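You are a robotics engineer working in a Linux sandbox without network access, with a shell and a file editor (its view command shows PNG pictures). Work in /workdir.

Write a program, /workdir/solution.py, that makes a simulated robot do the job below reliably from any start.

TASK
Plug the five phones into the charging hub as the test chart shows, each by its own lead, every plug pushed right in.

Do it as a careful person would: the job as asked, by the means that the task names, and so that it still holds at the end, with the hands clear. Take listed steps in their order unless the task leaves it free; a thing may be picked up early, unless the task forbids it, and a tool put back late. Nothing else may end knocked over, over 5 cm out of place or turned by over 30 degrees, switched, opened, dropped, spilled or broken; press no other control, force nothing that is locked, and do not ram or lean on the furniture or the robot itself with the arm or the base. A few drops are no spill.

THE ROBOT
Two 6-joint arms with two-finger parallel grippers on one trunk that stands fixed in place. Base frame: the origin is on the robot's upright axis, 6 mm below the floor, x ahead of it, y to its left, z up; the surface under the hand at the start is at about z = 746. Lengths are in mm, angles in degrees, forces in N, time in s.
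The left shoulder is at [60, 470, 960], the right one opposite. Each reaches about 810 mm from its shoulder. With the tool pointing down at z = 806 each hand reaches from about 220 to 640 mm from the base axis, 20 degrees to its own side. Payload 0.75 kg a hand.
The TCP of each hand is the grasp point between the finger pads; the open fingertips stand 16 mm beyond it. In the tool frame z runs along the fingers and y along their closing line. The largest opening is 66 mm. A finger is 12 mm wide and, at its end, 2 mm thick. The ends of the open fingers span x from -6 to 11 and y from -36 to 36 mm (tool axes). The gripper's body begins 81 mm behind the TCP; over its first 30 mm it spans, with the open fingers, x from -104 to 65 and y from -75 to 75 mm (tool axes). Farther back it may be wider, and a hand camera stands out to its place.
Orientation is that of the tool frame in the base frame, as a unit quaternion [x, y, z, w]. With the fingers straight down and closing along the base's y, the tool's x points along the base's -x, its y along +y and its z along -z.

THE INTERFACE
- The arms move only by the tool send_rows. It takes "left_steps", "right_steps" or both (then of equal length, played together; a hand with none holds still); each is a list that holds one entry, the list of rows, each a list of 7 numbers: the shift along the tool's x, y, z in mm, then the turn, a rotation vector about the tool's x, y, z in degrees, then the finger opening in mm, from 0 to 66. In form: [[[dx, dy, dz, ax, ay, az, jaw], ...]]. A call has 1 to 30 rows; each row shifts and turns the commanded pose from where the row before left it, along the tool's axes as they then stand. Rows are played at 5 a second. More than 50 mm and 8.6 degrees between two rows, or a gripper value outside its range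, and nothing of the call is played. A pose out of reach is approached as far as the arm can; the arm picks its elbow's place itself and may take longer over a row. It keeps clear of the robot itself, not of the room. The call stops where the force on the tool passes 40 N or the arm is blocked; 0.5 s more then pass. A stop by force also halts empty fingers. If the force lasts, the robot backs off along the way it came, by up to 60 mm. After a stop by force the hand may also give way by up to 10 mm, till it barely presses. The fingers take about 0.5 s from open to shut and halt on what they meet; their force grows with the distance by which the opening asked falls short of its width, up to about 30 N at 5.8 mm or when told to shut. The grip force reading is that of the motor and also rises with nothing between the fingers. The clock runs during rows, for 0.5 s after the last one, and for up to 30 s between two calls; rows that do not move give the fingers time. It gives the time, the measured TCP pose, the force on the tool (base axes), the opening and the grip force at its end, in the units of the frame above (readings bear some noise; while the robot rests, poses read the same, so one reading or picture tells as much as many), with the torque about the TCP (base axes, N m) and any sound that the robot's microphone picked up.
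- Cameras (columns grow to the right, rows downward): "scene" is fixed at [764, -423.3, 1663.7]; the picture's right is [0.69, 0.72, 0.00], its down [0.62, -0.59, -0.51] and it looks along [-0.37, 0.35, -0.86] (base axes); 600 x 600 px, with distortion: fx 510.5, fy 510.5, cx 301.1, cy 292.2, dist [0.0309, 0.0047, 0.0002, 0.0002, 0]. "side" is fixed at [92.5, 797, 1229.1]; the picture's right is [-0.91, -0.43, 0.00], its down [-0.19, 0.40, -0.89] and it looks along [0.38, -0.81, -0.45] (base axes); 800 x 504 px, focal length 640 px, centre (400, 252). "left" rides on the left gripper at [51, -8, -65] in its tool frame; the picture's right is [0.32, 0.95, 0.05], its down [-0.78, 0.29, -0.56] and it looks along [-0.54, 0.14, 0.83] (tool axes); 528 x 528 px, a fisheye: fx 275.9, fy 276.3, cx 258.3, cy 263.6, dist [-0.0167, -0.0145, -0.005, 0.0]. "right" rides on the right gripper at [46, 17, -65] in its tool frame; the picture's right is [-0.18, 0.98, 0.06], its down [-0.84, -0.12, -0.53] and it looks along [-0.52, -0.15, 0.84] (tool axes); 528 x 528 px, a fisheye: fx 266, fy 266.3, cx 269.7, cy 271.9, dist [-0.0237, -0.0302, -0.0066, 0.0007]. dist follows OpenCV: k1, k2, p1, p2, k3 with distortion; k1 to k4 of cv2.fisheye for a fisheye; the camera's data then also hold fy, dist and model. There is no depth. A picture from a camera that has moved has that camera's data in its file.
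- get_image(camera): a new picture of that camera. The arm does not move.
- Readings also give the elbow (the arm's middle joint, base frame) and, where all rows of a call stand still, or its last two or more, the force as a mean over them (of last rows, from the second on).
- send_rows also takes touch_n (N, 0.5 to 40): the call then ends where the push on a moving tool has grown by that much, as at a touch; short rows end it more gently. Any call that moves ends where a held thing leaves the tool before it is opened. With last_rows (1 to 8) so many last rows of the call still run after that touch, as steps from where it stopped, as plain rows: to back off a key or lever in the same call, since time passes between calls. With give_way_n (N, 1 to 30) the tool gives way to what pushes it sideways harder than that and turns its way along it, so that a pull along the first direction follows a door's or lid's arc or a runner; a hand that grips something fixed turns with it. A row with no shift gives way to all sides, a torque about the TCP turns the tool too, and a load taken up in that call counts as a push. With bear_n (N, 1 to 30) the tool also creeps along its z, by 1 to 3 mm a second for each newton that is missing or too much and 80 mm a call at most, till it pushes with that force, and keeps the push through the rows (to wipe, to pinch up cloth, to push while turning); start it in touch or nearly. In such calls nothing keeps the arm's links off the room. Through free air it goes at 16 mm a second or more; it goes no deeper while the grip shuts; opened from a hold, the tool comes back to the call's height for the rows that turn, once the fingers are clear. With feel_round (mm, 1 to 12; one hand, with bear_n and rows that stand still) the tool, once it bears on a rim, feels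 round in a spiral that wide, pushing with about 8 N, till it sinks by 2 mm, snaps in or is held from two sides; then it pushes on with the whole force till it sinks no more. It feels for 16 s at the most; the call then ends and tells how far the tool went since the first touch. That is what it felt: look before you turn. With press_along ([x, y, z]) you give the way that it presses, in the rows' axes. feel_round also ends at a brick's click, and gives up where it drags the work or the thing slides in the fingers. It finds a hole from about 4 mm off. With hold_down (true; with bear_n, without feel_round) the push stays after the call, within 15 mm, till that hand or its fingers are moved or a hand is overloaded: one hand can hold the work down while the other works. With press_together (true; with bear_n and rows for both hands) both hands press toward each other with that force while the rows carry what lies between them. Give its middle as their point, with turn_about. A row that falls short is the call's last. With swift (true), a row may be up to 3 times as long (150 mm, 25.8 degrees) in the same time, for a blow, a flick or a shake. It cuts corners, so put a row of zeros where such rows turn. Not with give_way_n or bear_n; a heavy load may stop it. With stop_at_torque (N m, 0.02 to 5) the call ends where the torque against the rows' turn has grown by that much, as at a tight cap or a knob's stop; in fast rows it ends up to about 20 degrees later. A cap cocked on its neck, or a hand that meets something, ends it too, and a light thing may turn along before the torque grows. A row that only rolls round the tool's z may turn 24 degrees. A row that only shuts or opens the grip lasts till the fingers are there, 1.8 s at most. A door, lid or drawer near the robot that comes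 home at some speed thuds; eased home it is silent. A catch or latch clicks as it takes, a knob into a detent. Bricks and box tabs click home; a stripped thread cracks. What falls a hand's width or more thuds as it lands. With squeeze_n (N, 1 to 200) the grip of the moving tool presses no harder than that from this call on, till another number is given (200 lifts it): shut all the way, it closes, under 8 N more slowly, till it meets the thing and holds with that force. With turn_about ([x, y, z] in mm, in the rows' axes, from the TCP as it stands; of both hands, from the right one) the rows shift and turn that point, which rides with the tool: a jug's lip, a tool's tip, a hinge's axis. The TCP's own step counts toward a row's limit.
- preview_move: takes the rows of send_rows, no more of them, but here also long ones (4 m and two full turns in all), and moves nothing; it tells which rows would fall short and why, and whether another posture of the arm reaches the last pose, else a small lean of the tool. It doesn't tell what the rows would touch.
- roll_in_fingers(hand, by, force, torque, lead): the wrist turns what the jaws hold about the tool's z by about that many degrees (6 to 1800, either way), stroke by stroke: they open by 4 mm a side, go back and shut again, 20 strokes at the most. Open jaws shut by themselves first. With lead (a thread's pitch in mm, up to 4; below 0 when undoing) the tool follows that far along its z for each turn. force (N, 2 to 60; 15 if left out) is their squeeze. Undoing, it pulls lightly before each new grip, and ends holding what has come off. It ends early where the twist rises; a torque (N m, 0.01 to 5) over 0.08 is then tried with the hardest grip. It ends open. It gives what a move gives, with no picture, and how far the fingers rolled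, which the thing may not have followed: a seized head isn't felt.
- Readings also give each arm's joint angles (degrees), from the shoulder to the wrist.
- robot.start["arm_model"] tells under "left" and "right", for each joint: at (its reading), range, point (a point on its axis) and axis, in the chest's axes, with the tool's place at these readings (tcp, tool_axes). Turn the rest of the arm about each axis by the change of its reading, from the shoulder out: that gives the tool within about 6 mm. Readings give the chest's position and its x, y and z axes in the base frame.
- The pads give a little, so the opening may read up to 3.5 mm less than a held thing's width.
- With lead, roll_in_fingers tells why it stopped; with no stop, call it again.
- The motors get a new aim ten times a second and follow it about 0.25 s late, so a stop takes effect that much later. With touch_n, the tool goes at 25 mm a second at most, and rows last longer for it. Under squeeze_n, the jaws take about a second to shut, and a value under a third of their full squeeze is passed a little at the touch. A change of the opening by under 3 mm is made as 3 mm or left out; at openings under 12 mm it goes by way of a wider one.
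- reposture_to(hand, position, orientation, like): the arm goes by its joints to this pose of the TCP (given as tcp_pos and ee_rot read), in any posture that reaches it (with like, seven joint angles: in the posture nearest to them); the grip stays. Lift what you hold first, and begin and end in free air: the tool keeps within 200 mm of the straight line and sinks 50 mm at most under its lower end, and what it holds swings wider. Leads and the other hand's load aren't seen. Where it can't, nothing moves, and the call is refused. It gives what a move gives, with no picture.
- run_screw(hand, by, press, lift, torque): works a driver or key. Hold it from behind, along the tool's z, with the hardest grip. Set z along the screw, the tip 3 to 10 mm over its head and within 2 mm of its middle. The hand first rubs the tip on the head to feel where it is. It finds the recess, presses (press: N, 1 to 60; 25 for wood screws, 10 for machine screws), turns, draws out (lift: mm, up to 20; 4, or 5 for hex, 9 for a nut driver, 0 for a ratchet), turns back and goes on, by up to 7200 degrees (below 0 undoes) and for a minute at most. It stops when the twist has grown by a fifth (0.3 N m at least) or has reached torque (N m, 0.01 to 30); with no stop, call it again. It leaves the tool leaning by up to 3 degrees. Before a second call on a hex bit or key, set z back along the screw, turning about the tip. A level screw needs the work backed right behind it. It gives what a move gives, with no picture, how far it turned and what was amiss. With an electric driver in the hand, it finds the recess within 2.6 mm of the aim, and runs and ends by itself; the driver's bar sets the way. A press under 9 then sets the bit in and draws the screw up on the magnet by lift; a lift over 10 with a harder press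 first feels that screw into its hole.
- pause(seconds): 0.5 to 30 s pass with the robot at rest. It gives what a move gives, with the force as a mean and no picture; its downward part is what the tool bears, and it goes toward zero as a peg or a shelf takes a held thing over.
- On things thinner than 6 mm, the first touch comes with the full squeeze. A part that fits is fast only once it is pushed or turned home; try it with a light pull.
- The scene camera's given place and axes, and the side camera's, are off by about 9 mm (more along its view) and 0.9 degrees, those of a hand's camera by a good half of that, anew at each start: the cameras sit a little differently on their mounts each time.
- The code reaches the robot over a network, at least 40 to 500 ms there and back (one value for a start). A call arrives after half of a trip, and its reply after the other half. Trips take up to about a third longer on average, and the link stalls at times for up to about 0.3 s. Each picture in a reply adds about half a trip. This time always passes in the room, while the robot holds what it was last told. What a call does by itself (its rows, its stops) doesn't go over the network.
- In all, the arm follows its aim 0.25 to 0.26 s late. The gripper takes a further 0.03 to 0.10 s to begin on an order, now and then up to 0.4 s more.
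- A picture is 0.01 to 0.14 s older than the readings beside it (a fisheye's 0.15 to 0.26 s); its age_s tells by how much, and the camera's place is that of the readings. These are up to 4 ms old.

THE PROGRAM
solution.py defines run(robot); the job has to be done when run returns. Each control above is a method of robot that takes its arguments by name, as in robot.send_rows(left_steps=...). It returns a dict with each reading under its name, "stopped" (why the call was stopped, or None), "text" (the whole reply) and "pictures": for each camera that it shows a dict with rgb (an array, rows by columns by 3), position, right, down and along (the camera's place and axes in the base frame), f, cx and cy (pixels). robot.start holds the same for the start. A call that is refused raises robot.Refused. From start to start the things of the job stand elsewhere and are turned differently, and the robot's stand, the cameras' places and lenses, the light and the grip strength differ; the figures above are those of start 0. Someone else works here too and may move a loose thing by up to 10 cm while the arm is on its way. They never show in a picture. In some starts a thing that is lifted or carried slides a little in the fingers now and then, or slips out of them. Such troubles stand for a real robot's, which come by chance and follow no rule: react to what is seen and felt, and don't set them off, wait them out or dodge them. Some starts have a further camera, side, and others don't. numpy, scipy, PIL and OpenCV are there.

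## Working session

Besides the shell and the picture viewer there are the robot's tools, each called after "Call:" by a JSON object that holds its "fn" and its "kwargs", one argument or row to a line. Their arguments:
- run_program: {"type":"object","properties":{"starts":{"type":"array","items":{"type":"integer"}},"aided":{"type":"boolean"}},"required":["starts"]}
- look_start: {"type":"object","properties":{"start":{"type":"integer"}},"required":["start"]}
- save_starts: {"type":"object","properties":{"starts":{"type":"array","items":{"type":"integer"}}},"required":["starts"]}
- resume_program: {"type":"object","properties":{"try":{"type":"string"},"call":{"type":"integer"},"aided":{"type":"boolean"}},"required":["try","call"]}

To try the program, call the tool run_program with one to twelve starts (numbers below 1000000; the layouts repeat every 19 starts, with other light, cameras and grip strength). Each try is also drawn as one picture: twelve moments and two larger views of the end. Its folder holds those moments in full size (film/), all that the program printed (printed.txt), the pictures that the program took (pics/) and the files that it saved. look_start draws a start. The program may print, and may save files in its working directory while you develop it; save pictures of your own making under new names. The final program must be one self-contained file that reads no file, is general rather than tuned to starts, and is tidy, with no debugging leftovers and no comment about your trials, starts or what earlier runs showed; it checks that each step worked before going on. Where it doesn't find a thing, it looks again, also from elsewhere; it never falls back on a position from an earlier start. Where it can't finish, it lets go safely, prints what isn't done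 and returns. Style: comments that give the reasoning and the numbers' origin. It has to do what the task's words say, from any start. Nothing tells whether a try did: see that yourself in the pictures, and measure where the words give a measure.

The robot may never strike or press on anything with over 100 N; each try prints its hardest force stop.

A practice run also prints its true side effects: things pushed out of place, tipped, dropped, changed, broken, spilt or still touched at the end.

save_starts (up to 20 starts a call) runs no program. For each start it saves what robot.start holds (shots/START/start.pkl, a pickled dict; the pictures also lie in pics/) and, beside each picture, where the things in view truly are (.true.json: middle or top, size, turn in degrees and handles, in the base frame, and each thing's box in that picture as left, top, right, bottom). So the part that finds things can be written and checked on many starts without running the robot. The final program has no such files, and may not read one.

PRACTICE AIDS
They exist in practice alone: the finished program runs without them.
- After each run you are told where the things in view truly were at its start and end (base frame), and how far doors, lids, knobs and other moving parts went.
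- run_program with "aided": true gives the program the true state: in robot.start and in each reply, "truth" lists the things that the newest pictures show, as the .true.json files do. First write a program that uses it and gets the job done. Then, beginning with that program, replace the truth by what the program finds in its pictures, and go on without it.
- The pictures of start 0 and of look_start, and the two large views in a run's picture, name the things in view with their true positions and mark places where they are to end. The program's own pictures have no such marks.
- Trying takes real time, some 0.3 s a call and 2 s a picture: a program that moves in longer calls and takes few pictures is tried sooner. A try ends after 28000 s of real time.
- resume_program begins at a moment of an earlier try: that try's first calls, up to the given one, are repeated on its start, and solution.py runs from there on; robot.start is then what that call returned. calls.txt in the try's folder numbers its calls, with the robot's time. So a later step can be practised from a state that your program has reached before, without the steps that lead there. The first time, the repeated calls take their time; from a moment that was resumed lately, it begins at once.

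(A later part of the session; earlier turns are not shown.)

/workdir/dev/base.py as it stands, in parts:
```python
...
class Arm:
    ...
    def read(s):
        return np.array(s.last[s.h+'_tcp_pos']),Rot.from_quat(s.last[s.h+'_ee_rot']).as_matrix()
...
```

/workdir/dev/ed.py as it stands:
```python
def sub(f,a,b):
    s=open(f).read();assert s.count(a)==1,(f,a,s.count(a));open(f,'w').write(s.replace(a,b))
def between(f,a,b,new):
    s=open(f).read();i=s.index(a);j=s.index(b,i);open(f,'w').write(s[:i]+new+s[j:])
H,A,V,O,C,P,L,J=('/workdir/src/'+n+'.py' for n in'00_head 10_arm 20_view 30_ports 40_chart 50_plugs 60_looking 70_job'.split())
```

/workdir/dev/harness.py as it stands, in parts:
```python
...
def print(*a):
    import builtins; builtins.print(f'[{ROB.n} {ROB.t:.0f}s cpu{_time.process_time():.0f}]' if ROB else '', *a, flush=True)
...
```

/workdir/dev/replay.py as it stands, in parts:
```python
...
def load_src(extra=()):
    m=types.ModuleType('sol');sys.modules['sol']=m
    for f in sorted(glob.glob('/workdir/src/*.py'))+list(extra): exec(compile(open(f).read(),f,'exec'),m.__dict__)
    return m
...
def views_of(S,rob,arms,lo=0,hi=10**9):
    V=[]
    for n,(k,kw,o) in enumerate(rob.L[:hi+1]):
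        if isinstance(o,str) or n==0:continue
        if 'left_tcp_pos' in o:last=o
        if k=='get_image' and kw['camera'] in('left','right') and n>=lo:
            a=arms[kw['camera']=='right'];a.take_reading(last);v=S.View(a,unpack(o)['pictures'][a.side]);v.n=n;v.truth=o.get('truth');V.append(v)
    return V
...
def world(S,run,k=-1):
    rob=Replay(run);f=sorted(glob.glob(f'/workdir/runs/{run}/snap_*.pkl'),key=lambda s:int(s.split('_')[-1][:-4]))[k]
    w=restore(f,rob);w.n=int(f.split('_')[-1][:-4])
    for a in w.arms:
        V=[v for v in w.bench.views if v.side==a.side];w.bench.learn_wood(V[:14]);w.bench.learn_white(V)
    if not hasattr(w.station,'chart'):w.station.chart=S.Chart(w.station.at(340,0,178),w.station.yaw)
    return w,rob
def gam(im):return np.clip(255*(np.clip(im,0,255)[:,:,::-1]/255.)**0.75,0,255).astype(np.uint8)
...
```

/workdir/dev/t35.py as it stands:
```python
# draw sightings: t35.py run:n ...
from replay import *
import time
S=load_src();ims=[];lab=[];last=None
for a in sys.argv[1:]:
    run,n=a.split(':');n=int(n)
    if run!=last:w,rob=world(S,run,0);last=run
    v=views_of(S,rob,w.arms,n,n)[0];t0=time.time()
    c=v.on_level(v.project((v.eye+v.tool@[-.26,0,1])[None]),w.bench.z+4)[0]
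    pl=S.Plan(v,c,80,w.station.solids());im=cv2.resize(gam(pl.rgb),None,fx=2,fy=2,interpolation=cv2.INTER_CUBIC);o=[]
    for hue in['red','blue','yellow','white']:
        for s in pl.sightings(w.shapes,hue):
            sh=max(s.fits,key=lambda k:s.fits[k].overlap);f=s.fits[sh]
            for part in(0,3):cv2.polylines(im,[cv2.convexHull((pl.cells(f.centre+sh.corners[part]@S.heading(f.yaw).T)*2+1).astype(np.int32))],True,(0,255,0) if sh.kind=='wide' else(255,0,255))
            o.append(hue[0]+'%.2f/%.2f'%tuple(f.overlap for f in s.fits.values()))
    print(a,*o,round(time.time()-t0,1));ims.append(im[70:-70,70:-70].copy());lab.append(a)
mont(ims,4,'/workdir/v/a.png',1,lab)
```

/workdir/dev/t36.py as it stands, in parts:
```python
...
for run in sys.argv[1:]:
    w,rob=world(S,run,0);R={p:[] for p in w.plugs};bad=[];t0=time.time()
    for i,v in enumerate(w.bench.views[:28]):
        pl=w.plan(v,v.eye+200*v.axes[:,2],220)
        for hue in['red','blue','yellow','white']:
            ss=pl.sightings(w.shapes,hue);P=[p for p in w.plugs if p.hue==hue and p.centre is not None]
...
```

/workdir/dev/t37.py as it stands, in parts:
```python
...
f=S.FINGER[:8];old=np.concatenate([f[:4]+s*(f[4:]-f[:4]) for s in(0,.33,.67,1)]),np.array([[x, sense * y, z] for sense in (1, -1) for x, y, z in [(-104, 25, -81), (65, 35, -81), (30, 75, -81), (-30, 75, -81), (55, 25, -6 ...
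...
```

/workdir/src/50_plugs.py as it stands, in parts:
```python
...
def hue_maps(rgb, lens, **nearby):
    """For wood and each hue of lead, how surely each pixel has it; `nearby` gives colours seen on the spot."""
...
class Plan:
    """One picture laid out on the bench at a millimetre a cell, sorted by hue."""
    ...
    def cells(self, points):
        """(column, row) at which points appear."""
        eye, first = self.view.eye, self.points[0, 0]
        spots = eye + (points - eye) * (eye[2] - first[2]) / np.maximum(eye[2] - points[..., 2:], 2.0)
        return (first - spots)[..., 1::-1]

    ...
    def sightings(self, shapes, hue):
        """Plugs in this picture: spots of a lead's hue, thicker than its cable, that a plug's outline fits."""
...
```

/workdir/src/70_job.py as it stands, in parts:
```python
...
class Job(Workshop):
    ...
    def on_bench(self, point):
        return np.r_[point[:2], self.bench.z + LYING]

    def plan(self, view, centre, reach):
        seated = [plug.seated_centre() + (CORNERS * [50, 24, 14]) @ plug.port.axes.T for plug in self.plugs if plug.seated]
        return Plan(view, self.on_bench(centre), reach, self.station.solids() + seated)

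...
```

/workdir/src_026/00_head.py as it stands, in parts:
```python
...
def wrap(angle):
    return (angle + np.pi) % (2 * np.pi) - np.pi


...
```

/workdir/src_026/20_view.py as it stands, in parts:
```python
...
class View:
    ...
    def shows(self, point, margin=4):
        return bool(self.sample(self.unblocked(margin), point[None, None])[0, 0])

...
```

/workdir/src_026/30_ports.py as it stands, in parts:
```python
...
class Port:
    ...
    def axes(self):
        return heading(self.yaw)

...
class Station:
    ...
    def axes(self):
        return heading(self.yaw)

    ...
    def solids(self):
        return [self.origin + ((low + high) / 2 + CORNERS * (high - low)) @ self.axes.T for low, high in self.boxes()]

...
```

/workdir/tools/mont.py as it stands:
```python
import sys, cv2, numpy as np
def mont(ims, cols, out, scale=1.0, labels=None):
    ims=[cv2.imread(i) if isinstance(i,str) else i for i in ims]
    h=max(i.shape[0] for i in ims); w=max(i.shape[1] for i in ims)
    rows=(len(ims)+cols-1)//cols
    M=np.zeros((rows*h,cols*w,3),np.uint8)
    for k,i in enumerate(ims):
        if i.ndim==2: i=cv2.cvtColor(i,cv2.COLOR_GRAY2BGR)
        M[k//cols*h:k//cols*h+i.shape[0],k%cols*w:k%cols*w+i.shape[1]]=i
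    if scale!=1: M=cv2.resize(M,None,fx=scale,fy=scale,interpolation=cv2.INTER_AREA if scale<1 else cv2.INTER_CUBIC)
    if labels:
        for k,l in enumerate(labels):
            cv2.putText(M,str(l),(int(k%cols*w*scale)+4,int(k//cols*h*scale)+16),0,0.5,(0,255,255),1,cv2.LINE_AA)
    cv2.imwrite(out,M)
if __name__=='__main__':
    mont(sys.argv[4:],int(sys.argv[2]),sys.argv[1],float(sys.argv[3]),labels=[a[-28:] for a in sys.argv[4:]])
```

View /workdir/v/a.png

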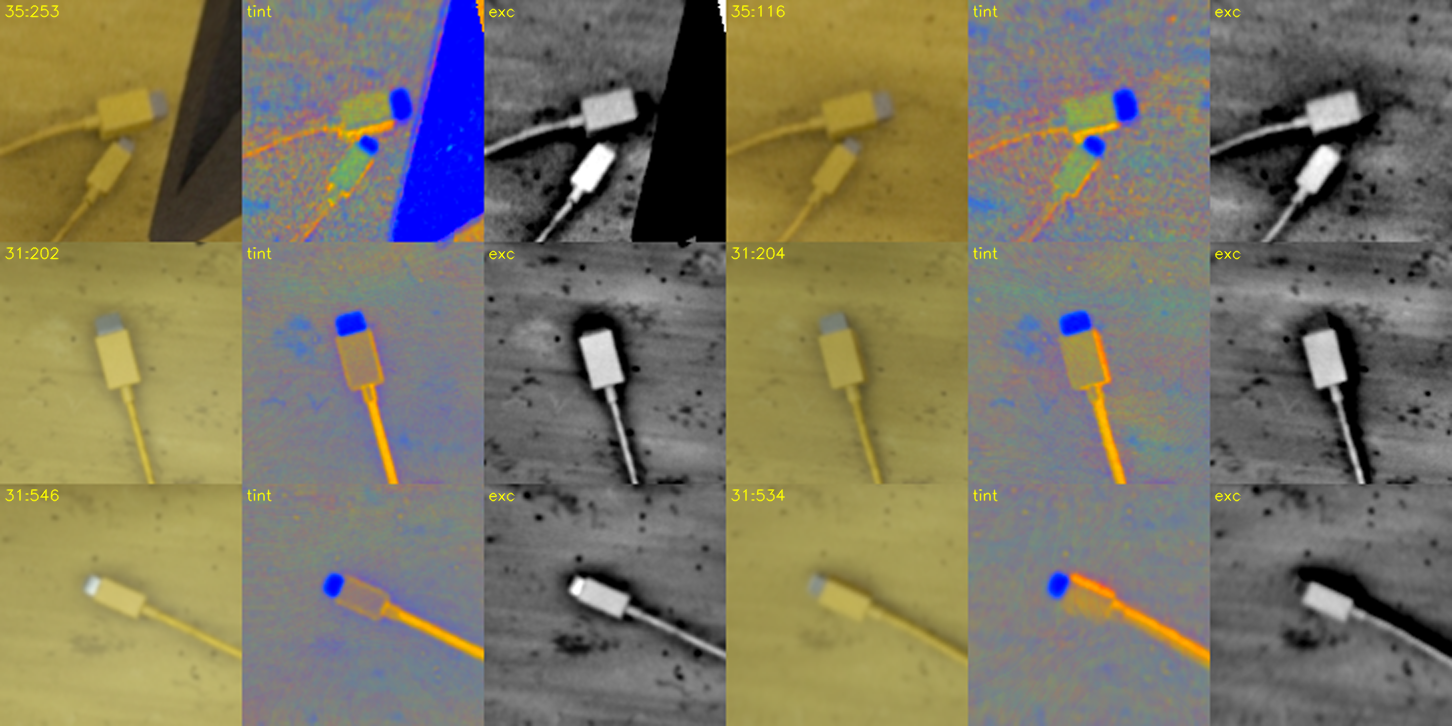

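```bash
cd /workdir/dev && python3 - <<'EOF'
from ed import *
sub('t36.py',"R={p:[] for p in w.plugs}","""R={p:[] for p in w.plugs}
    for k,t in {'026_start31':{7:(451,358,16)},'026_start35':{6:(646,213,-76),7:(618,221,-35)}}.get(run,{}).items():w.plugs[k].centre=w.on_bench(t);w.plugs[k].yaw=np.radians(t[2])
    pass""")
sub('t36.py',"for hue in['red','blue','yellow','white']:","for hue in os.environ.get('HUES','red blue yellow white').split():")
s=open('t36.py').read().replace('<8]','<12]').replace('>=8:','>=12:');open('t36.py','w').write(s)
EOF
HUES=yellow python3 t36.py 026_start{30,31,35,27,33} 022_start{19,22,24,26} | cut -c1-200 && python3 t35.py 026_start35:253 026_start31:230 026_start31:546 026_start31:282
```

```text
026_start30 0.37 13 missed {} fit [0.7  0.72 0.79] margin [0.06 0.08 0.15] flip 0.0 false 6 [(0.6, 'y', 2), (0.59, 'y', 2), (0.56, 'y', 3)]
026_start31 0.5 12 missed {} fit [0.69 0.7  0.76] margin [0.05 0.05 0.08] flip 0.0 false 12 [(0.57, 'y', 6), (0.56, 'y', 7), (0.56, 'y', 1)]
026_start35 0.43 8 missed {'slim yellow': 1} fit [0.51 0.52 0.56] margin [0.   0.   0.01] flip 3.0 false 7 [(0.57, 'y', 4), (0.56, 'y', 3), (0.55, 'y', 22)]
026_start27 0.69 17 missed {} fit [0.68 0.69 0.77] margin [0.02 0.05 0.1 ] flip 0.0 false 16 [(0.59, 'y', 21), (0.57, 'y', 16), (0.57, 'y', 0)]
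026_start33 0.73 13 missed {'wide yellow': 1} fit [0.68 0.69 0.74] margin [0.04 0.05 0.09] flip 1.0 false 21 [(0.59, 'y', 27), (0.59, 'y', 10), (0.58, 'y', 9)]
022_start19 0.49 14 missed {} fit [0.66 0.69 0.77] margin [0.01 0.02 0.08] flip 0.0 false 7 [(0.57, 'y', 0), (0.55, 'y', 0), (0.54, 'y', 2)]
022_start22 0.42 10 missed {} fit [0.72 0.73 0.78] margin [0.07 0.08 0.14] flip 0.0 false 8 [(0.58, 'y', 15), (0.57, 'y', 14), (0.56, 'y', 5)]
022_start24 0.52 14 missed {} fit [0.57 0.57 0.68] margin [-0.02 -0.02  0.11] flip 0.0 false 4 [(0.52, 'y', 0), (0.51, 'y', 20), (0.5, 'y', 6)]
022_start26 0.49 14 missed {} fit [0.57 0.58 0.71] margin [-0.01 -0.01  0.06] flip 1.0 false 7 [(0.59, 'y', 5), (0.56, 'y', 1), (0.54, 'y', 3)]
026_start35:253 r0.87/0.73 r0.67/0.81 w0.82/0.62 0.6
026_start31:230 y0.74/0.77 0.2
026_start31:546 y0.70/0.80 0.2
026_start31:282 y0.75/0.79 0.2
```

```bash
cd /workdir/dev && cat > t34.py <<'EOF'
from replay import *
S=load_src();tint=S.tint
ims=[];lab=[]
for a in sys.argv[1:]:
    run,x,y,lo,hi=a.split(':');w,rob=world(S,run,0);c=w.on_bench([float(x),float(y)]) if x else w.plugs[6].centre
    V=[v for v in views_of(S,rob,w.arms,int(lo),int(hi)) if v.shows(c,15)];V.sort(key=lambda v:np.linalg.norm(v.eye-c))
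    for v in V[:1]+V[3:4]:
        pl=S.Plan(v,c,25,w.station.solids());wd=pl.wood;cr=np.s_[20:-20,20:-20]
        ss=pl.sightings(w.shapes,'yellow');print(run,v.n,[['%.2f'%f.overlap for f in s.fits.values()] for s in ss])
        m=S.hue_maps(pl.rgb,v.lens,wood=wd,yellow=np.median(pl.rgb[72:79,72:79],(0,1)))
        g=lambda m:(np.dstack([m['white'],m['yellow'],m['yellow']+pl.seams*.5]).clip(0,1)*255).astype(np.uint8)
        ims+=[x[cr].copy() for x in(gam(pl.rgb),g(pl.maps),g(m))];lab+=[run[-2:]+':'+str(v.n),'','']
mont(ims,6,'/workdir/v/a.png',2,lab)
EOF
python3 t34.py 026_start35:640:216:0:436 026_start35:640:216:0:62 022_start24:::0:62 022_start26:::0:62
```

```text
026_start35 253 [['0.64', '0.61'], ['0.52', '0.62']]
026_start35 434 [['0.70', '0.68'], ['0.55', '0.65']]
026_start35 18 [['0.62', '0.61'], ['0.47', '0.55']]
026_start35 32 [['0.56', '0.56'], ['0.49', '0.51']]
022_start24 14 [['0.80', '0.77']]
022_start24 16 [['0.59', '0.72'], ['0.72', '0.73']]
022_start26 14 [['0.78', '0.65'], ['0.64', '0.72']]
022_start26 16 [['0.76', '0.68'], ['0.62', '0.64']]
```

View /workdir/v/a.png

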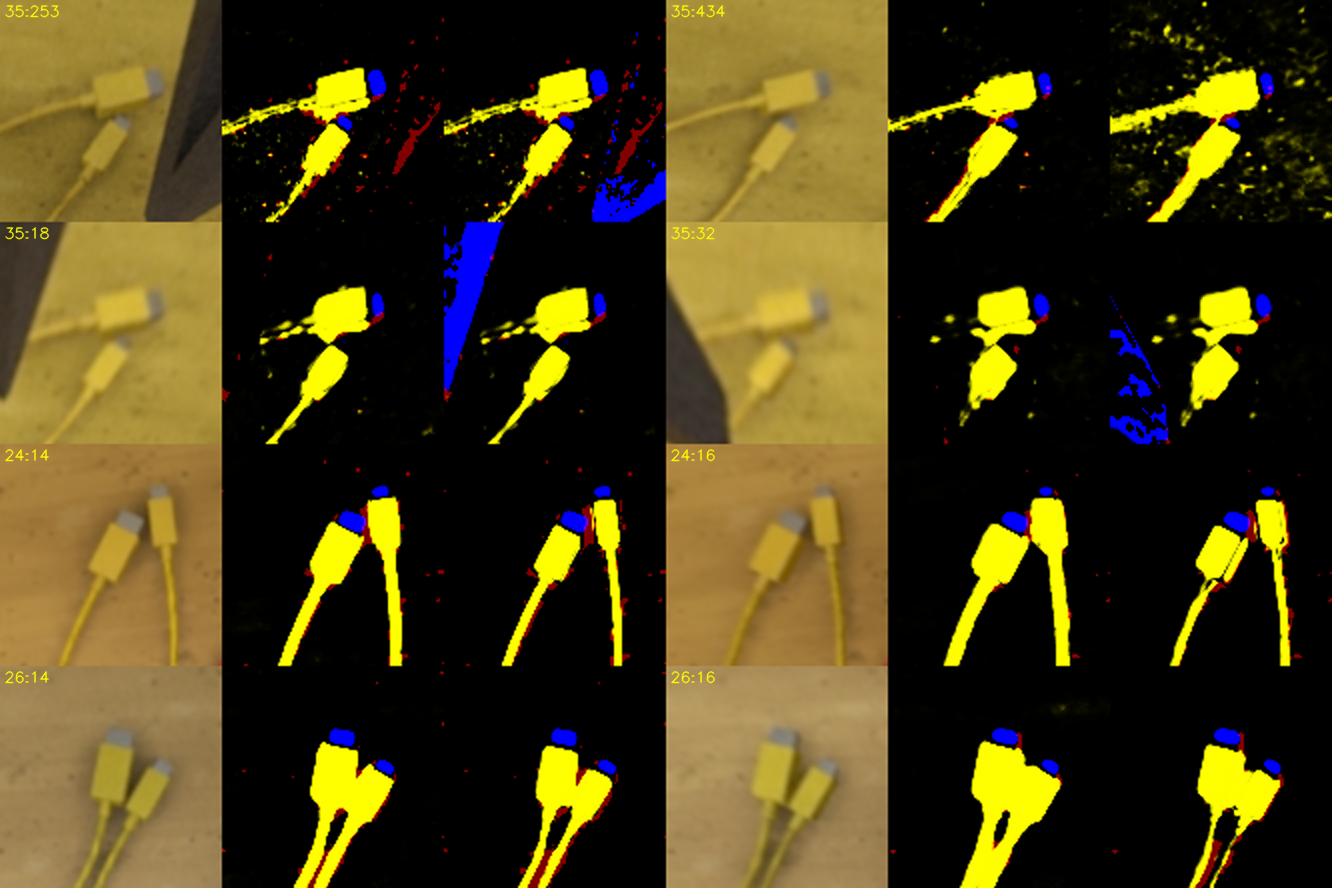

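```bash
cd /workdir/dev && cat > t38.py <<'EOF'
# cached yellow patches: quick parameter tests
from replay import *
import re
T={'026_start31':{7:(451,358,16)},'026_start35':{6:(646,213,-76),7:(618,221,-35)}}
src=open('/workdir/src/50_plugs.py').read()
S=load_src();D=[]
for run in '026_start30 026_start31 026_start35 026_start27 026_start33 022_start19 022_start22 022_start24 022_start26'.split():
    w,rob=world(S,run,0);del rob.L
    for k,t in T.get(run,{}).items():w.plugs[k].centre=w.on_bench(t);w.plugs[k].yaw=np.radians(t[2])
    D.append((run,w))
for var in eval(sys.argv[1]):
    s=src
    for a,b in var:assert a in s,a;s=s.replace(a,b)
    exec(s,S.__dict__);out=[];F=[];AA=[]
    for run,w in D:
        R=[];P=w.plugs[6:8]
        for v in w.bench.views[:12]:
            pl=w.plan(v,v.eye+200*v.axes[:,2],170);ss=pl.sightings(w.shapes,'yellow')
            for p in P:
                c=pl.cells(p.centre).astype(int)
                if c.min()<55 or c.max()>len(pl.free)-55 or pl.free[c[1]-20:c[1]+20,c[0]-20:c[0]+20].mean()<.95:continue
                m=[s for s in ss if np.linalg.norm(s.centre-p.centre)<12]
                R.append([m[0].fits[p.shape].overlap,m[0].fits[p.shape].overlap-m[0].fits[p.mate.shape].overlap,abs(S.wrap(m[0].fits[p.shape].yaw-p.yaw))>.3] if m else [0,0,0])
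            F+=[s.overlap for s in ss if min(np.linalg.norm(s.centre-p.centre) for p in P)>=12 and s.shade>.6]
        out.append(np.median(np.array(R)[:,0]));AA+=R
    AA=np.array(AA);print([b[-40:] for a,b in var],'\n  ',np.array(out),'p5',np.percentile(AA[:,:2],5,axis=0),'margin',AA[:,1].mean().round(3),'miss',(AA[:,0]==0).sum(),'flip',AA[:,2].sum(),'false',len(F),np.sort(F)[-3:],flush=True)
EOF
python3 t38.py '[[],[("0.2 * np.maximum(brighter, 0)","np.maximum(0.2*brighter, 0.08*brighter)")],[("0.2 * np.maximum(brighter, 0)","0.2*brighter")],[("0.2 * np.maximum(brighter, 0)","0.12*brighter")],[("0.2 * np.maximum(brighter, 0)","np.maximum(0.15*brighter, 0.06*brighter)"),("else 0.025","else 0.022")],[("0.2 * np.maximum(brighter, 0)","np.maximum(0.15*brighter, 0.06*brighter)"),("else 0.025","else 0.022"),("(hit + tipped / 2) / (body.sum() + nose.sum() / 2","(hit + np.minimum(2*tipped, nose.sum())) / (body.sum() + nose.sum()")]]'
```

```text
[] 
   [0.8  0.76 0.58 0.76 0.72 0.77 0.79 0.68 0.71] p5 [ 0.59 -0.01] margin 0.098 miss 1 flip 1.0 false 42 [0.59 0.59 0.6 ]
['np.maximum(0.2*brighter, 0.08*brighter)'] 
   [0.77 0.75 0.56 0.74 0.72 0.75 0.79 0.6  0.68] p5 [ 0.55 -0.04] margin 0.08 miss 1 flip 3.0 false 18 [0.58 0.59 0.7 ]
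['0.2*brighter'] 
   [0.64 0.72 0.53 0.69 0.67 0.73 0.73 0.61 0.57] p5 [ 0.48 -0.14] margin 0.046 miss 3 flip 3.0 false 10 [0.58 0.59 0.7 ]
['0.12*brighter'] 
   [0.73 0.77 0.57 0.75 0.71 0.75 0.8  0.64 0.67] p5 [ 0.57 -0.05] margin 0.079 miss 0 flip 1.0 false 11 [0.53 0.61 0.66]
['np.maximum(0.15*brighter, 0.06*brighter)', 'else 0.022'] 
   [0.79 0.77 0.58 0.76 0.72 0.77 0.8  0.66 0.7 ] p5 [ 0.59 -0.01] margin 0.093 miss 0 flip 1.0 false 14 [0.57 0.58 0.64]
['np.maximum(0.15*brighter, 0.06*brighter)', 'else 0.022', ' nose.sum())) / (body.sum() + nose.sum()'] 
   [0.82 0.81 0.6  0.76 0.7  0.79 0.83 0.68 0.75] p5 [ 0.6  -0.02] margin 0.1 miss 0 flip 2.0 false 13 [0.57 0.59 0.62]
```

```bash
cd /workdir && wc -l src/*.py && cat build.sh res.sh sm.sh lg.sh && cat src/00_head.py src/10_arm.py
```

```text
    89 src/00_head.py
   296 src/10_arm.py
   285 src/20_view.py
   207 src/30_ports.py
    70 src/40_chart.py
   319 src/50_plugs.py
   167 src/60_looking.py
   576 src/70_job.py
  2009 total
#!/bin/bash
# usage: build.sh [extra files...]  -> development build;  build.sh final -> final program
cd /workdir
if [ "$1" = final ]; then cat src/*.py | grep -v '#DBG' > solution.py; else cat src/*.py "$@" dev/harness.py > solution.py; fi
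python3 -m py_compile solution.py
#!/bin/bash
# usage: res.sh run call [plugs to attempt]  -> builds a solution that resumes from that snapshot
cat > /workdir/dev/exp_res.py <<EOT
def run(robot):
    job = restore('/workdir/runs/$1/snap_$2.pkl')
    for arm in job.arms:
        arm.take_reading({**arm.reply, **robot.start, 'text': ''})
        if not hasattr(arm, 'asides'): arm.asides = []; arm.lags = [[] for _ in range(6)]; arm.lag_fit = arm.first_lag_fit(); arm.trim *= 0; arm.regain()
    class Done(BaseException): pass
    left = [${3:-99}]; connect = Job.connect
    def counted(self, plug):
        left[0] -= 1
        if left[0] < 0: raise Done
        return connect(self, plug)
    Job.connect = counted
    try: job.work()
    except Done: pass
    print('left', [p.name for p in job.plugs if not p.seated])
EOT
/workdir/build.sh dev/exp_res.py
#!/bin/bash
# summary of runs: sm.sh 019
for d in /workdir/runs/$1*; do echo "## $(basename $d) $(tail -1 $d/out.txt | cut -c1-110)"; grep -E "Trying|Stopping|REFUSED|Trace|NOTE" $d/out.txt | sed -E 's/ [0-9]+s cpu[0-9]+//; s/Trying again: //; s/NOTE //; s/the //g; s/ plug//; s/ +/ /g; s/\[ /[/; s/\. 7[0-9][0-9]\.[0-9 ]*\]/]/; s/arm was stopped \(stopped in row [0-9]+ \([a-z]+ hand\)/STOP/' | cut -c1-72 | head -${2:-12}; done
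#!/bin/bash
# lg.sh run from to [pattern]
awk -v a=$2 -v b=$3 '{n=substr($1,2)+0} n>=a && n<=b' /workdir/runs/$1/out.txt | grep -E "${4:-.}" | grep -v snapshot | sed -E 's/ [0-9]+s cpu[0-9]+//; s/ +/ /g; s/array//g; s/\[ /[/g; s/ \]/]/g' | cut -c1-${5:-170}
"""Plug five phones into the charging hub as the test chart shows."""
import collections
import functools
import itertools

import cv2
import numpy as np
from scipy import special
from scipy.optimize import least_squares, linear_sum_assignment
from scipy.spatial import ConvexHull
from scipy.spatial.transform import Rotation

cv2.setNumThreads(1)


class Trouble(Exception):
    """A step did not work; the message says which."""


# ---------------------------------------------------------------- geometry

UP = np.array([0.0, 0.0, 1.0])
CORNERS = np.array(list(itertools.product((-0.5, 0.5), repeat=3)))


def turn(vector):
    """Rotation matrix of a rotation vector (radians)."""
    return cv2.Rodrigues(np.asarray(vector, float))[0]


def turn_vector(matrix):
    return Rotation.from_matrix(matrix).as_rotvec()


def heading(yaw):
    """Level frame whose x points `yaw` radians left of the base's x."""
    return turn(UP * yaw)


def tool_axes(yaw, lean, roll=0.0):
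    """Fingers down, closing across the heading, then leaned so that they point ahead along it (radians)."""
    return heading(yaw) @ turn([roll, 0, 0]) @ turn([0, -lean, 0]) @ np.diag([-1.0, 1.0, -1.0])


def wrap(angle):
    return (angle + np.pi) % (2 * np.pi) - np.pi


def unit(vector):
    return vector / np.linalg.norm(vector, axis=-1, keepdims=True)


def cross(a, b):
    """np.cross without its overhead, which would dominate the kinematics."""
    return a[..., [1, 2, 0]] * b[..., [2, 0, 1]] - a[..., [2, 0, 1]] * b[..., [1, 2, 0]]


def blur(image, sigma):
    return cv2.GaussianBlur(image, (0, 0), sigma)


def disc(radius):
    return (np.hypot(*np.indices((2 * radius + 1,) * 2) - radius) < radius + 0.4).astype(np.uint8)


def masked_blur(image, mask, sigma):
    """Local mean over the masked pixels alone."""
    weight = blur(mask, sigma) + 1e-4
    if image.ndim == 3:
        return blur(image * mask[..., None], sigma) / weight[..., None]
    return blur(image * mask, sigma) / weight


def peak(score):
    """Sub-pixel (row, column) of a map's maximum, its value and its weakest curvature; None on the border."""
    i, j = np.unravel_index(score.argmax(), score.shape)
    if not (0 < i < score.shape[0] - 1 and 0 < j < score.shape[1] - 1):
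        return None
    s = score[i - 1:i + 2, j - 1:j + 2].tolist()
    gi, gj = (s[2][1] - s[0][1]) / 2, (s[1][2] - s[1][0]) / 2
    a, c = 2 * s[1][1] - s[2][1] - s[0][1], 2 * s[1][1] - s[1][2] - s[1][0]
    b = (s[2][0] + s[0][2] - s[2][2] - s[0][0]) / 4
    det = a * c - b * b
    if det <= 1e-12:
        return np.array([i, j], float), s[1][1], 0.0
    shift = np.clip([(c * gi - b * gj) / det, (a * gj - b * gi) / det], -1, 1)
    return shift + [i, j], s[1][1], (a + c) / 2 - np.hypot((a - c) / 2, b)


# ---------------------------------------------------------------- the arms

JOINTS = [0, 1, 3, 4, 5, 6]     # the third of the seven readings is a joint that this arm lacks
JAW_OPEN = 66.0
# Corners of a finger in the tool frame, y counted from its pad; traced from the hand cameras' pictures.
FINGER = np.array([[x, y, 16.0] for x in (8.3, -2.3) for y in (0, 2)]
                  + [[x, y, -52.0] for x in (30, -25) for y in (6, 26)] + [[-25, y, -85.0] for y in (6, 45)])
STIFFNESS = np.array([78.0, 270, 250, 52, 80, 20])      # of the joints, N m a radian; measured by pressing
MOST_BEND = 0.12        # radians; with a joint 7.5 degrees off its order, the robot takes the arm to be blocked

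# What calibration finds for an arm, and how far each part is expected to be off (radians, mm, pixels).
ZEROS, MOUNT_SHIFT, MOUNT_TURN, FLEX, BASE_SHIFT, BASE_TILT, LENS = (
    slice(0, 6), slice(6, 9), slice(9, 12), slice(12, 18), slice(18, 21), slice(21, 23), slice(23, 26))
ERROR_SPREAD = np.r_[[0.02] * 3, [0.05] * 3, [5.0] * 3, [0.008] * 3, [0.001] * 3, [0.005] * 3,
                     [1.5] * 3, [0.005] * 2, 0.003, 1.0, 1.0]


class Chain:
    """One arm's kinematics: as the motors read it, and as it truly stands once calibrated."""

    def __init__(self, start, side):
        model = start["arm_model"][side]
        chest, axes = np.array(start["chest position"]), np.array(start["chest axes"])
        self.at = np.radians(model["at"])[JOINTS]
        self.range = np.radians(model["range"])[JOINTS]
        self.points = np.array(model["point"])[JOINTS] @ axes + chest
        self.axes = unit(np.array(model["axis"])[JOINTS] @ axes)
        self.tcp = np.array(model["tcp"]) @ axes + chest
        self.tool = Rotation.from_matrix((np.array(model["tool_axes"]) @ axes).T).as_matrix()
        eye, eye_axes = picture_pose(start["pictures"][side])
        self.given_mount = self.tool.T @ (eye - self.tcp), self.tool.T @ eye_axes
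        self.errors = np.zeros(len(ERROR_SPREAD))

    def links(self, q):
        """TCP, tool axes, and each joint's axis and a point on it."""
        R, shift = np.eye(3), np.zeros(3)
        axes, points = np.empty((6, 3)), np.empty((6, 3))
        for j in range(6):
            axes[j], points[j] = R @ self.axes[j], R @ self.points[j] + shift
            R = R @ turn(self.axes[j] * (q[j] - self.at[j]))
            shift = points[j] - R @ self.points[j]
        return R @ self.tcp + shift, R @ self.tool, axes, points

    def jacobian(self, q, point=None):
        tcp, _, axes, points = self.links(q)
        return np.vstack([cross(axes, (tcp if point is None else point) - points).T, axes.T])

    def weight(self, q):
        """Torque of gravity on each joint (N m), with rough masses: only its pattern matters, its size is fitted."""
        tcp, _, axes, points = self.links(q)
        torque = np.zeros(6)
        for kg, place, last in ((0.8, 0.3 * points[1] + 0.7 * points[2], 2), (0.75, points[3], 3),
                                (0.9, 0.58 * points[4] + 0.42 * tcp, 5)):
            torque[:last] -= kg * 9.81e-3 * cross(axes, place - points)[:last, 2]
        return torque

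    def solve(self, p, R, q):
        """Motor angles near q at which the pose is read; None where there are none."""
        q = np.array(q, float)
        for _ in range(30):
            tcp, tool, axes, points = self.links(q)
            J = np.vstack([cross(axes, tcp - points).T, axes.T * 200])
            miss = np.r_[p - tcp, cv2.Rodrigues(R @ tool.T)[0].ravel() * 200]
            if miss @ miss < 1e-4:
                return q
            step = np.linalg.solve(J.T @ J + np.eye(6), J.T @ miss)
            q += step * min(1.0, 0.4 / np.abs(step).max())
            q[2] = max(q[2], 0.22)      # the elbow is straight at 11 degrees; never go through that
        return None

    def true_pose(self, q):
        e = self.errors
        tcp, tool, _, points = self.links(q + e[ZEROS] + e[FLEX] * self.weight(q))
        tilt = turn([*e[BASE_TILT], 0])
        return points[1] + tilt @ (tcp - points[1]) + e[BASE_SHIFT], tilt @ tool

    def true_solve(self, p, R, q):
        """Motor angles at which the tool truly has this pose; None where there are none."""
        e = self.errors
        tilt, shoulder = turn([*e[BASE_TILT], 0]), self.points[1]
        bent = self.solve(shoulder + tilt.T @ (p - e[BASE_SHIFT] - shoulder), tilt.T @ R, q + e[ZEROS])
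        return None if bent is None else bent - e[ZEROS] - e[FLEX] * self.weight(bent - e[ZEROS])

    def mount(self):
        """The camera's true place and axes in the tool frame."""
        return (self.given_mount[0] + self.errors[MOUNT_SHIFT],
                turn(self.errors[MOUNT_TURN]) @ self.given_mount[1])

    def postures(self, p, R):
        """The motor angles, wrist bent one way and the other, at which the tool truly has this pose."""
        upper, fore = self.points[2] - self.points[1], self.points[4] - self.points[2]
        wrist = p - R[:, 2] * np.linalg.norm(self.tcp - self.points[4]) - self.points[1]
        a, b, d = np.linalg.norm([upper, fore, wrist], axis=1)
        if not 100 < d < a + b:
            return []
        upper, fore, line = (np.arctan2(np.hypot(v[0], v[1]), v[2]) for v in (upper, fore, wrist))
        shoulder = line - np.arccos((a * a + d * d - b * b) / (2 * a * d)) - upper
        elbow = line + np.arccos((b * b + d * d - a * a) / (2 * b * d)) - fore - shoulder
        q = np.array([np.arctan2(wrist[1], wrist[0]) * self.axes[0, 2], self.at[1] + shoulder, self.at[2] + elbow, 0, 0, 0])
        _, tool, axes, _ = self.links(q)
        M, senses = tool.T @ R, np.sign((axes[3:] * tool.T[[2, 1, 2]]).sum(1))
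        found = []
        for way in (1, -1):
            q[3:] = senses * [np.arctan2(way * M[1, 2], way * M[0, 2]), way * np.arccos(np.clip(M[2, 2], -1, 1)),
                              np.arctan2(way * M[2, 1], -way * M[2, 0])]
            found.append(self.true_solve(p, R, q - self.errors[ZEROS]))
        return [q for q in found if q is not None and self.margin(q) > 1.5]

    def margin(self, q):
        return np.degrees(min((q - self.range[:, 0]).min(), (self.range[:, 1] - q).min()))

    def room(self, p, R):
        """Degrees left to the nearest joint stop, straight elbow or straight wrist; below 0 if out of reach."""
        # The elbow counts half: it turns twice as far as the shoulder for the same reach.
        return max((min(self.margin(q), (np.degrees(q[2]) - 24) / 2, abs(np.degrees(q[4])) - 4)
                    for q in self.postures(p, R)), default=-90.0)


class Arm:
    """Moves one hand to true poses.

    Each joint is a spring with dry friction: it rests `sag` from its order and starts to move only once the
    order is a further `band` away. Both are learned from the moves themselves and added to every order.
    """

    def __init__(self, robot, side):
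        self.robot, self.side = robot, side
        self.sign = 1.0 if side == "left" else -1.0
        self.chain = Chain(robot.start, side)
        self.lens = Lens(robot.start["pictures"][side])
        self.snaps = 0                  # how many have been heard
        self.take_reading(robot.start)
        self.order = self.q.copy()
        self.ordered_p, self.ordered_R = self.chain.links(self.order)[:2]
        self.asides = []                # how far left of where they were seen this hand has felt the ports to be
        self.jaw = JAW_OPEN
        self.way = np.zeros(6)          # the side of its friction band on which each joint's order lies
        self.trim = np.zeros(6)         # what the fitted lag missed at the present posture
        self.lags = [[] for _ in range(6)]
        self.lag_fit = self.first_lag_fit()

    @staticmethod
    def first_lag_fit():
        """Per joint: offset, sag per N m, band, band per N m; sizes typical of this kind of arm."""
        return np.radians([[0, 0, 0.25, 0], [0, -0.14, 0.2, 0.05], [0, -0.18, 0.2, 0.06],
                           [0, -0.5, 0.15, 0], [0, -0.4, 0.12, 0], [0, 0, 0.3, 0]])

    def take_reading(self, reply):
        """The joint angles come in tenths of a degree (1 mm at the hand); the TCP reading sharpens them."""
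        self.reply = reply
        self.snaps += "snap" in reply.get("text", "")
        q = np.radians(reply[self.side + "_joint angles"])[JOINTS]
        tcp, tool, _, _ = self.chain.links(q)
        read = Rotation.from_quat(reply[self.side + "_ee_rot"]).as_matrix()
        weight = np.array([20.0] * 3 + [1000.0] * 3)
        miss = np.r_[reply[self.side + "_tcp_pos"] - tcp, turn_vector(read @ tool.T)] * weight
        J = self.chain.jacobian(q) * weight[:, None]
        self.q = q + np.linalg.solve(J.T @ J + np.eye(6) * 1e6, J.T @ miss)
        self.p, self.R = self.chain.true_pose(self.q)
        self.width = reply[self.side + "_width"]
        self.force = np.array(reply.get(self.side + "_mean force", reply[self.side + "_wrist_force"]))

    def lag(self, q, way):
        """How far the order must lie from q to bring each joint there, moving in the sense `way`."""
        load = self.chain.weight(q)
        return (self.lag_fit * np.c_[np.ones(6), load, way, way * np.abs(load)]).sum(1)

    def at_ease(self):
        """The order under which the arm stays where it is and presses on nothing."""
        return self.q + self.lag(self.q, np.zeros(6))

    def learn_lag(self, moved):
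        load = self.chain.weight(self.q)
        prior = np.diag([0.05, 4.0, 0.5, 25.0])
        for j in np.flatnonzero(moved):
            self.lags[j].append([1, load[j], self.way[j], self.way[j] * abs(load[j]), self.order[j] - self.q[j]])
            rows = np.array(self.lags[j][-120:])
            A, b = rows[:, :4], rows[:, 4]
            self.lag_fit[j] = np.linalg.solve(A.T @ A + prior, A.T @ b + prior @ self.first_lag_fit()[j])

    def rows(self, orders):
        """Rows that take the ordered pose through these joint orders, split where one would be too long.

        The robot rounds each row. Rounding them here first keeps its ordered pose from drifting away from ours.
        """
        rows = []
        for order in orders:
            self.order = np.array(order)
            p, R = self.chain.links(order)[:2]
            angle = np.degrees(np.linalg.norm(turn_vector(self.ordered_R.T @ R)))
            for parts in range(int(max(np.linalg.norm(p - self.ordered_p) / 49, angle / 8.4)) + 1, 0, -1):
                shift = np.round((p - self.ordered_p) @ self.ordered_R / parts, 1)
                twist = np.round(np.degrees(turn_vector(self.ordered_R.T @ R)) / parts, 2)
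                self.ordered_p = self.ordered_p + self.ordered_R @ shift
                self.ordered_R = self.ordered_R @ turn(np.radians(twist))
                rows.append([*shift.tolist(), *twist.tolist(), self.jaw])
        return rows

    def play(self, orders, **options):
        rows = self.rows(orders)
        for k in range(0, len(rows), 30):
            self.take_reading(self.robot.send_rows(**{self.side + "_steps": [rows[k:k + 30]]}, **options))
            if self.reply["stopped"] or "out of reach" in self.reply["text"]:
                why = self.reply["stopped"] or "out of reach"
                self.regain()
                raise Trouble(f"the {self.side} arm was stopped ({why})")

    def regain(self):
        """At the start and after a stop the robot's order is unknown; reposture_to sets it to a known pose."""
        order = self.at_ease()
        p, R = self.chain.links(order)[:2]
        like = np.insert(np.degrees(order), 2, 0.0)
        try:
            self.take_reading(self.robot.reposture_to(hand=self.side, position=p.tolist(), like=like.tolist(),
                                                      orientation=Rotation.from_matrix(R).as_quat().tolist()))
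        except self.robot.Refused:
            pass
        self.order, self.ordered_p, self.ordered_R, self.way = order, p, R, np.zeros(6)

    def path(self, points, R, step=30.0):
        """Joint angles that lead the TCP in straight lines through the points and leave the tool with axes R.

        On the way the wrist's joints just turn evenly. Holding the tool's axes to a course instead would whip
        the forearm round whenever the wrist comes near to straight.
        """
        def effort(q):
            return abs(q[3] - self.q[3]) + 4 * max(0.0, abs(q[3]) - 1.7)

        goal = min(self.chain.postures(np.asarray(points[-1], float), R), key=effort, default=None)
        if goal is None:
            raise Trouble(f"the {self.side} arm does not reach {np.round(points[-1])}")
        corners = np.array([self.p, *points], float)
        lengths = np.linalg.norm(np.diff(corners, axis=0), axis=1) + 1e-6
        turning = lengths.copy()
        if len(lengths) > 2:            # rise and descend with hardly any turning
            turning[[0, -1]] *= 0.15
        shares = np.r_[0, np.cumsum(turning)] / turning.sum()
        low, high = self.chain.range[:3, 0] + [0.04, 0.04, 0.35], self.chain.range[:3, 1] - 0.04
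        path = []
        for k, length in enumerate(lengths):
            swing = np.degrees(np.abs(goal - self.q).max()) * (shares[k + 1] - shares[k])
            for part in np.linspace(0, 1, int(max(length / step, swing / 7)) + 2)[1:]:
                q = self.q + (goal - self.q) * (shares[k] + part * (shares[k + 1] - shares[k]))
                for _ in range(3):
                    J = self.chain.jacobian(q)[:3, :3]
                    miss = corners[k] + part * (corners[k + 1] - corners[k]) - self.chain.true_pose(q)[0]
                    q[:3] = np.clip(q[:3] + np.linalg.solve(J.T @ J + 100 * np.eye(3), J.T @ miss), low, high)
                path.append(q)
        return path[:-1] + [goal]

    def move(self, p, R, step=30.0, free=True):
        self.follow(self.path([p], R, step), free)

    def follow(self, path, free=True):
        """Go through joint angles. Only a move that ends in free air tells how the joints lag."""
        if len(path) > 2:               # ease into the end, so that no joint coasts past it
            path[-1:] = [path[-2] + (path[-1] - path[-2]) * share for share in (0.6, 0.9, 1.0)]
        orders, before, run = [], self.q, np.zeros(6)
        for q in path:
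            change = q - before
            run = np.where(change * run < 0, 0, run) + change
            self.way = np.clip(self.way + change / np.radians(0.1), -1, 1)
            self.trim *= np.exp(-np.abs(change).max() / np.radians(15))
            orders.append(q + self.lag(q, self.way) + self.trim)
            before = q
        self.play(orders + orders[-1:])
        moved = free & (np.abs(run) > np.radians(0.5)) & (np.abs(path[-1] - self.q) < np.radians(2.0))
        self.learn_lag(moved)
        missed = self.order - self.q - self.lag(self.q, self.way)
        self.trim += 0.6 * moved * (missed - self.trim)

    def press(self, p, R, point, loads, lead):
        """Bend the joints' springs so that a point of the tool exerts these loads (force and torque) in turn.

        `lead` is how far the order lay ahead of the joints as they came this way through free air.
        """
        q = self.chain.true_solve(p, R, self.q)
        if q is None:
            raise Trouble(f"the {self.side} arm is at the end of its reach")
        J = self.chain.jacobian(self.q + self.chain.errors[ZEROS], self.p + self.R @ point)
        J[:3] /= 1000
        orders = self.q + np.clip(q - self.q + lead + loads @ J / STIFFNESS, -MOST_BEND, MOST_BEND)
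        self.play([(self.order + orders[0]) / 2, *orders])

    def relax(self):
        self.way = np.zeros(6)
        self.play([(self.order + self.at_ease()) / 2, self.at_ease()])

    def grip(self, jaw, rows=3, **options):
        self.jaw = float(jaw)
        self.play([self.order] * rows, **options)

    def look(self):
        return View(self, self.robot.get_image(camera=self.side)["pictures"][self.side])
```

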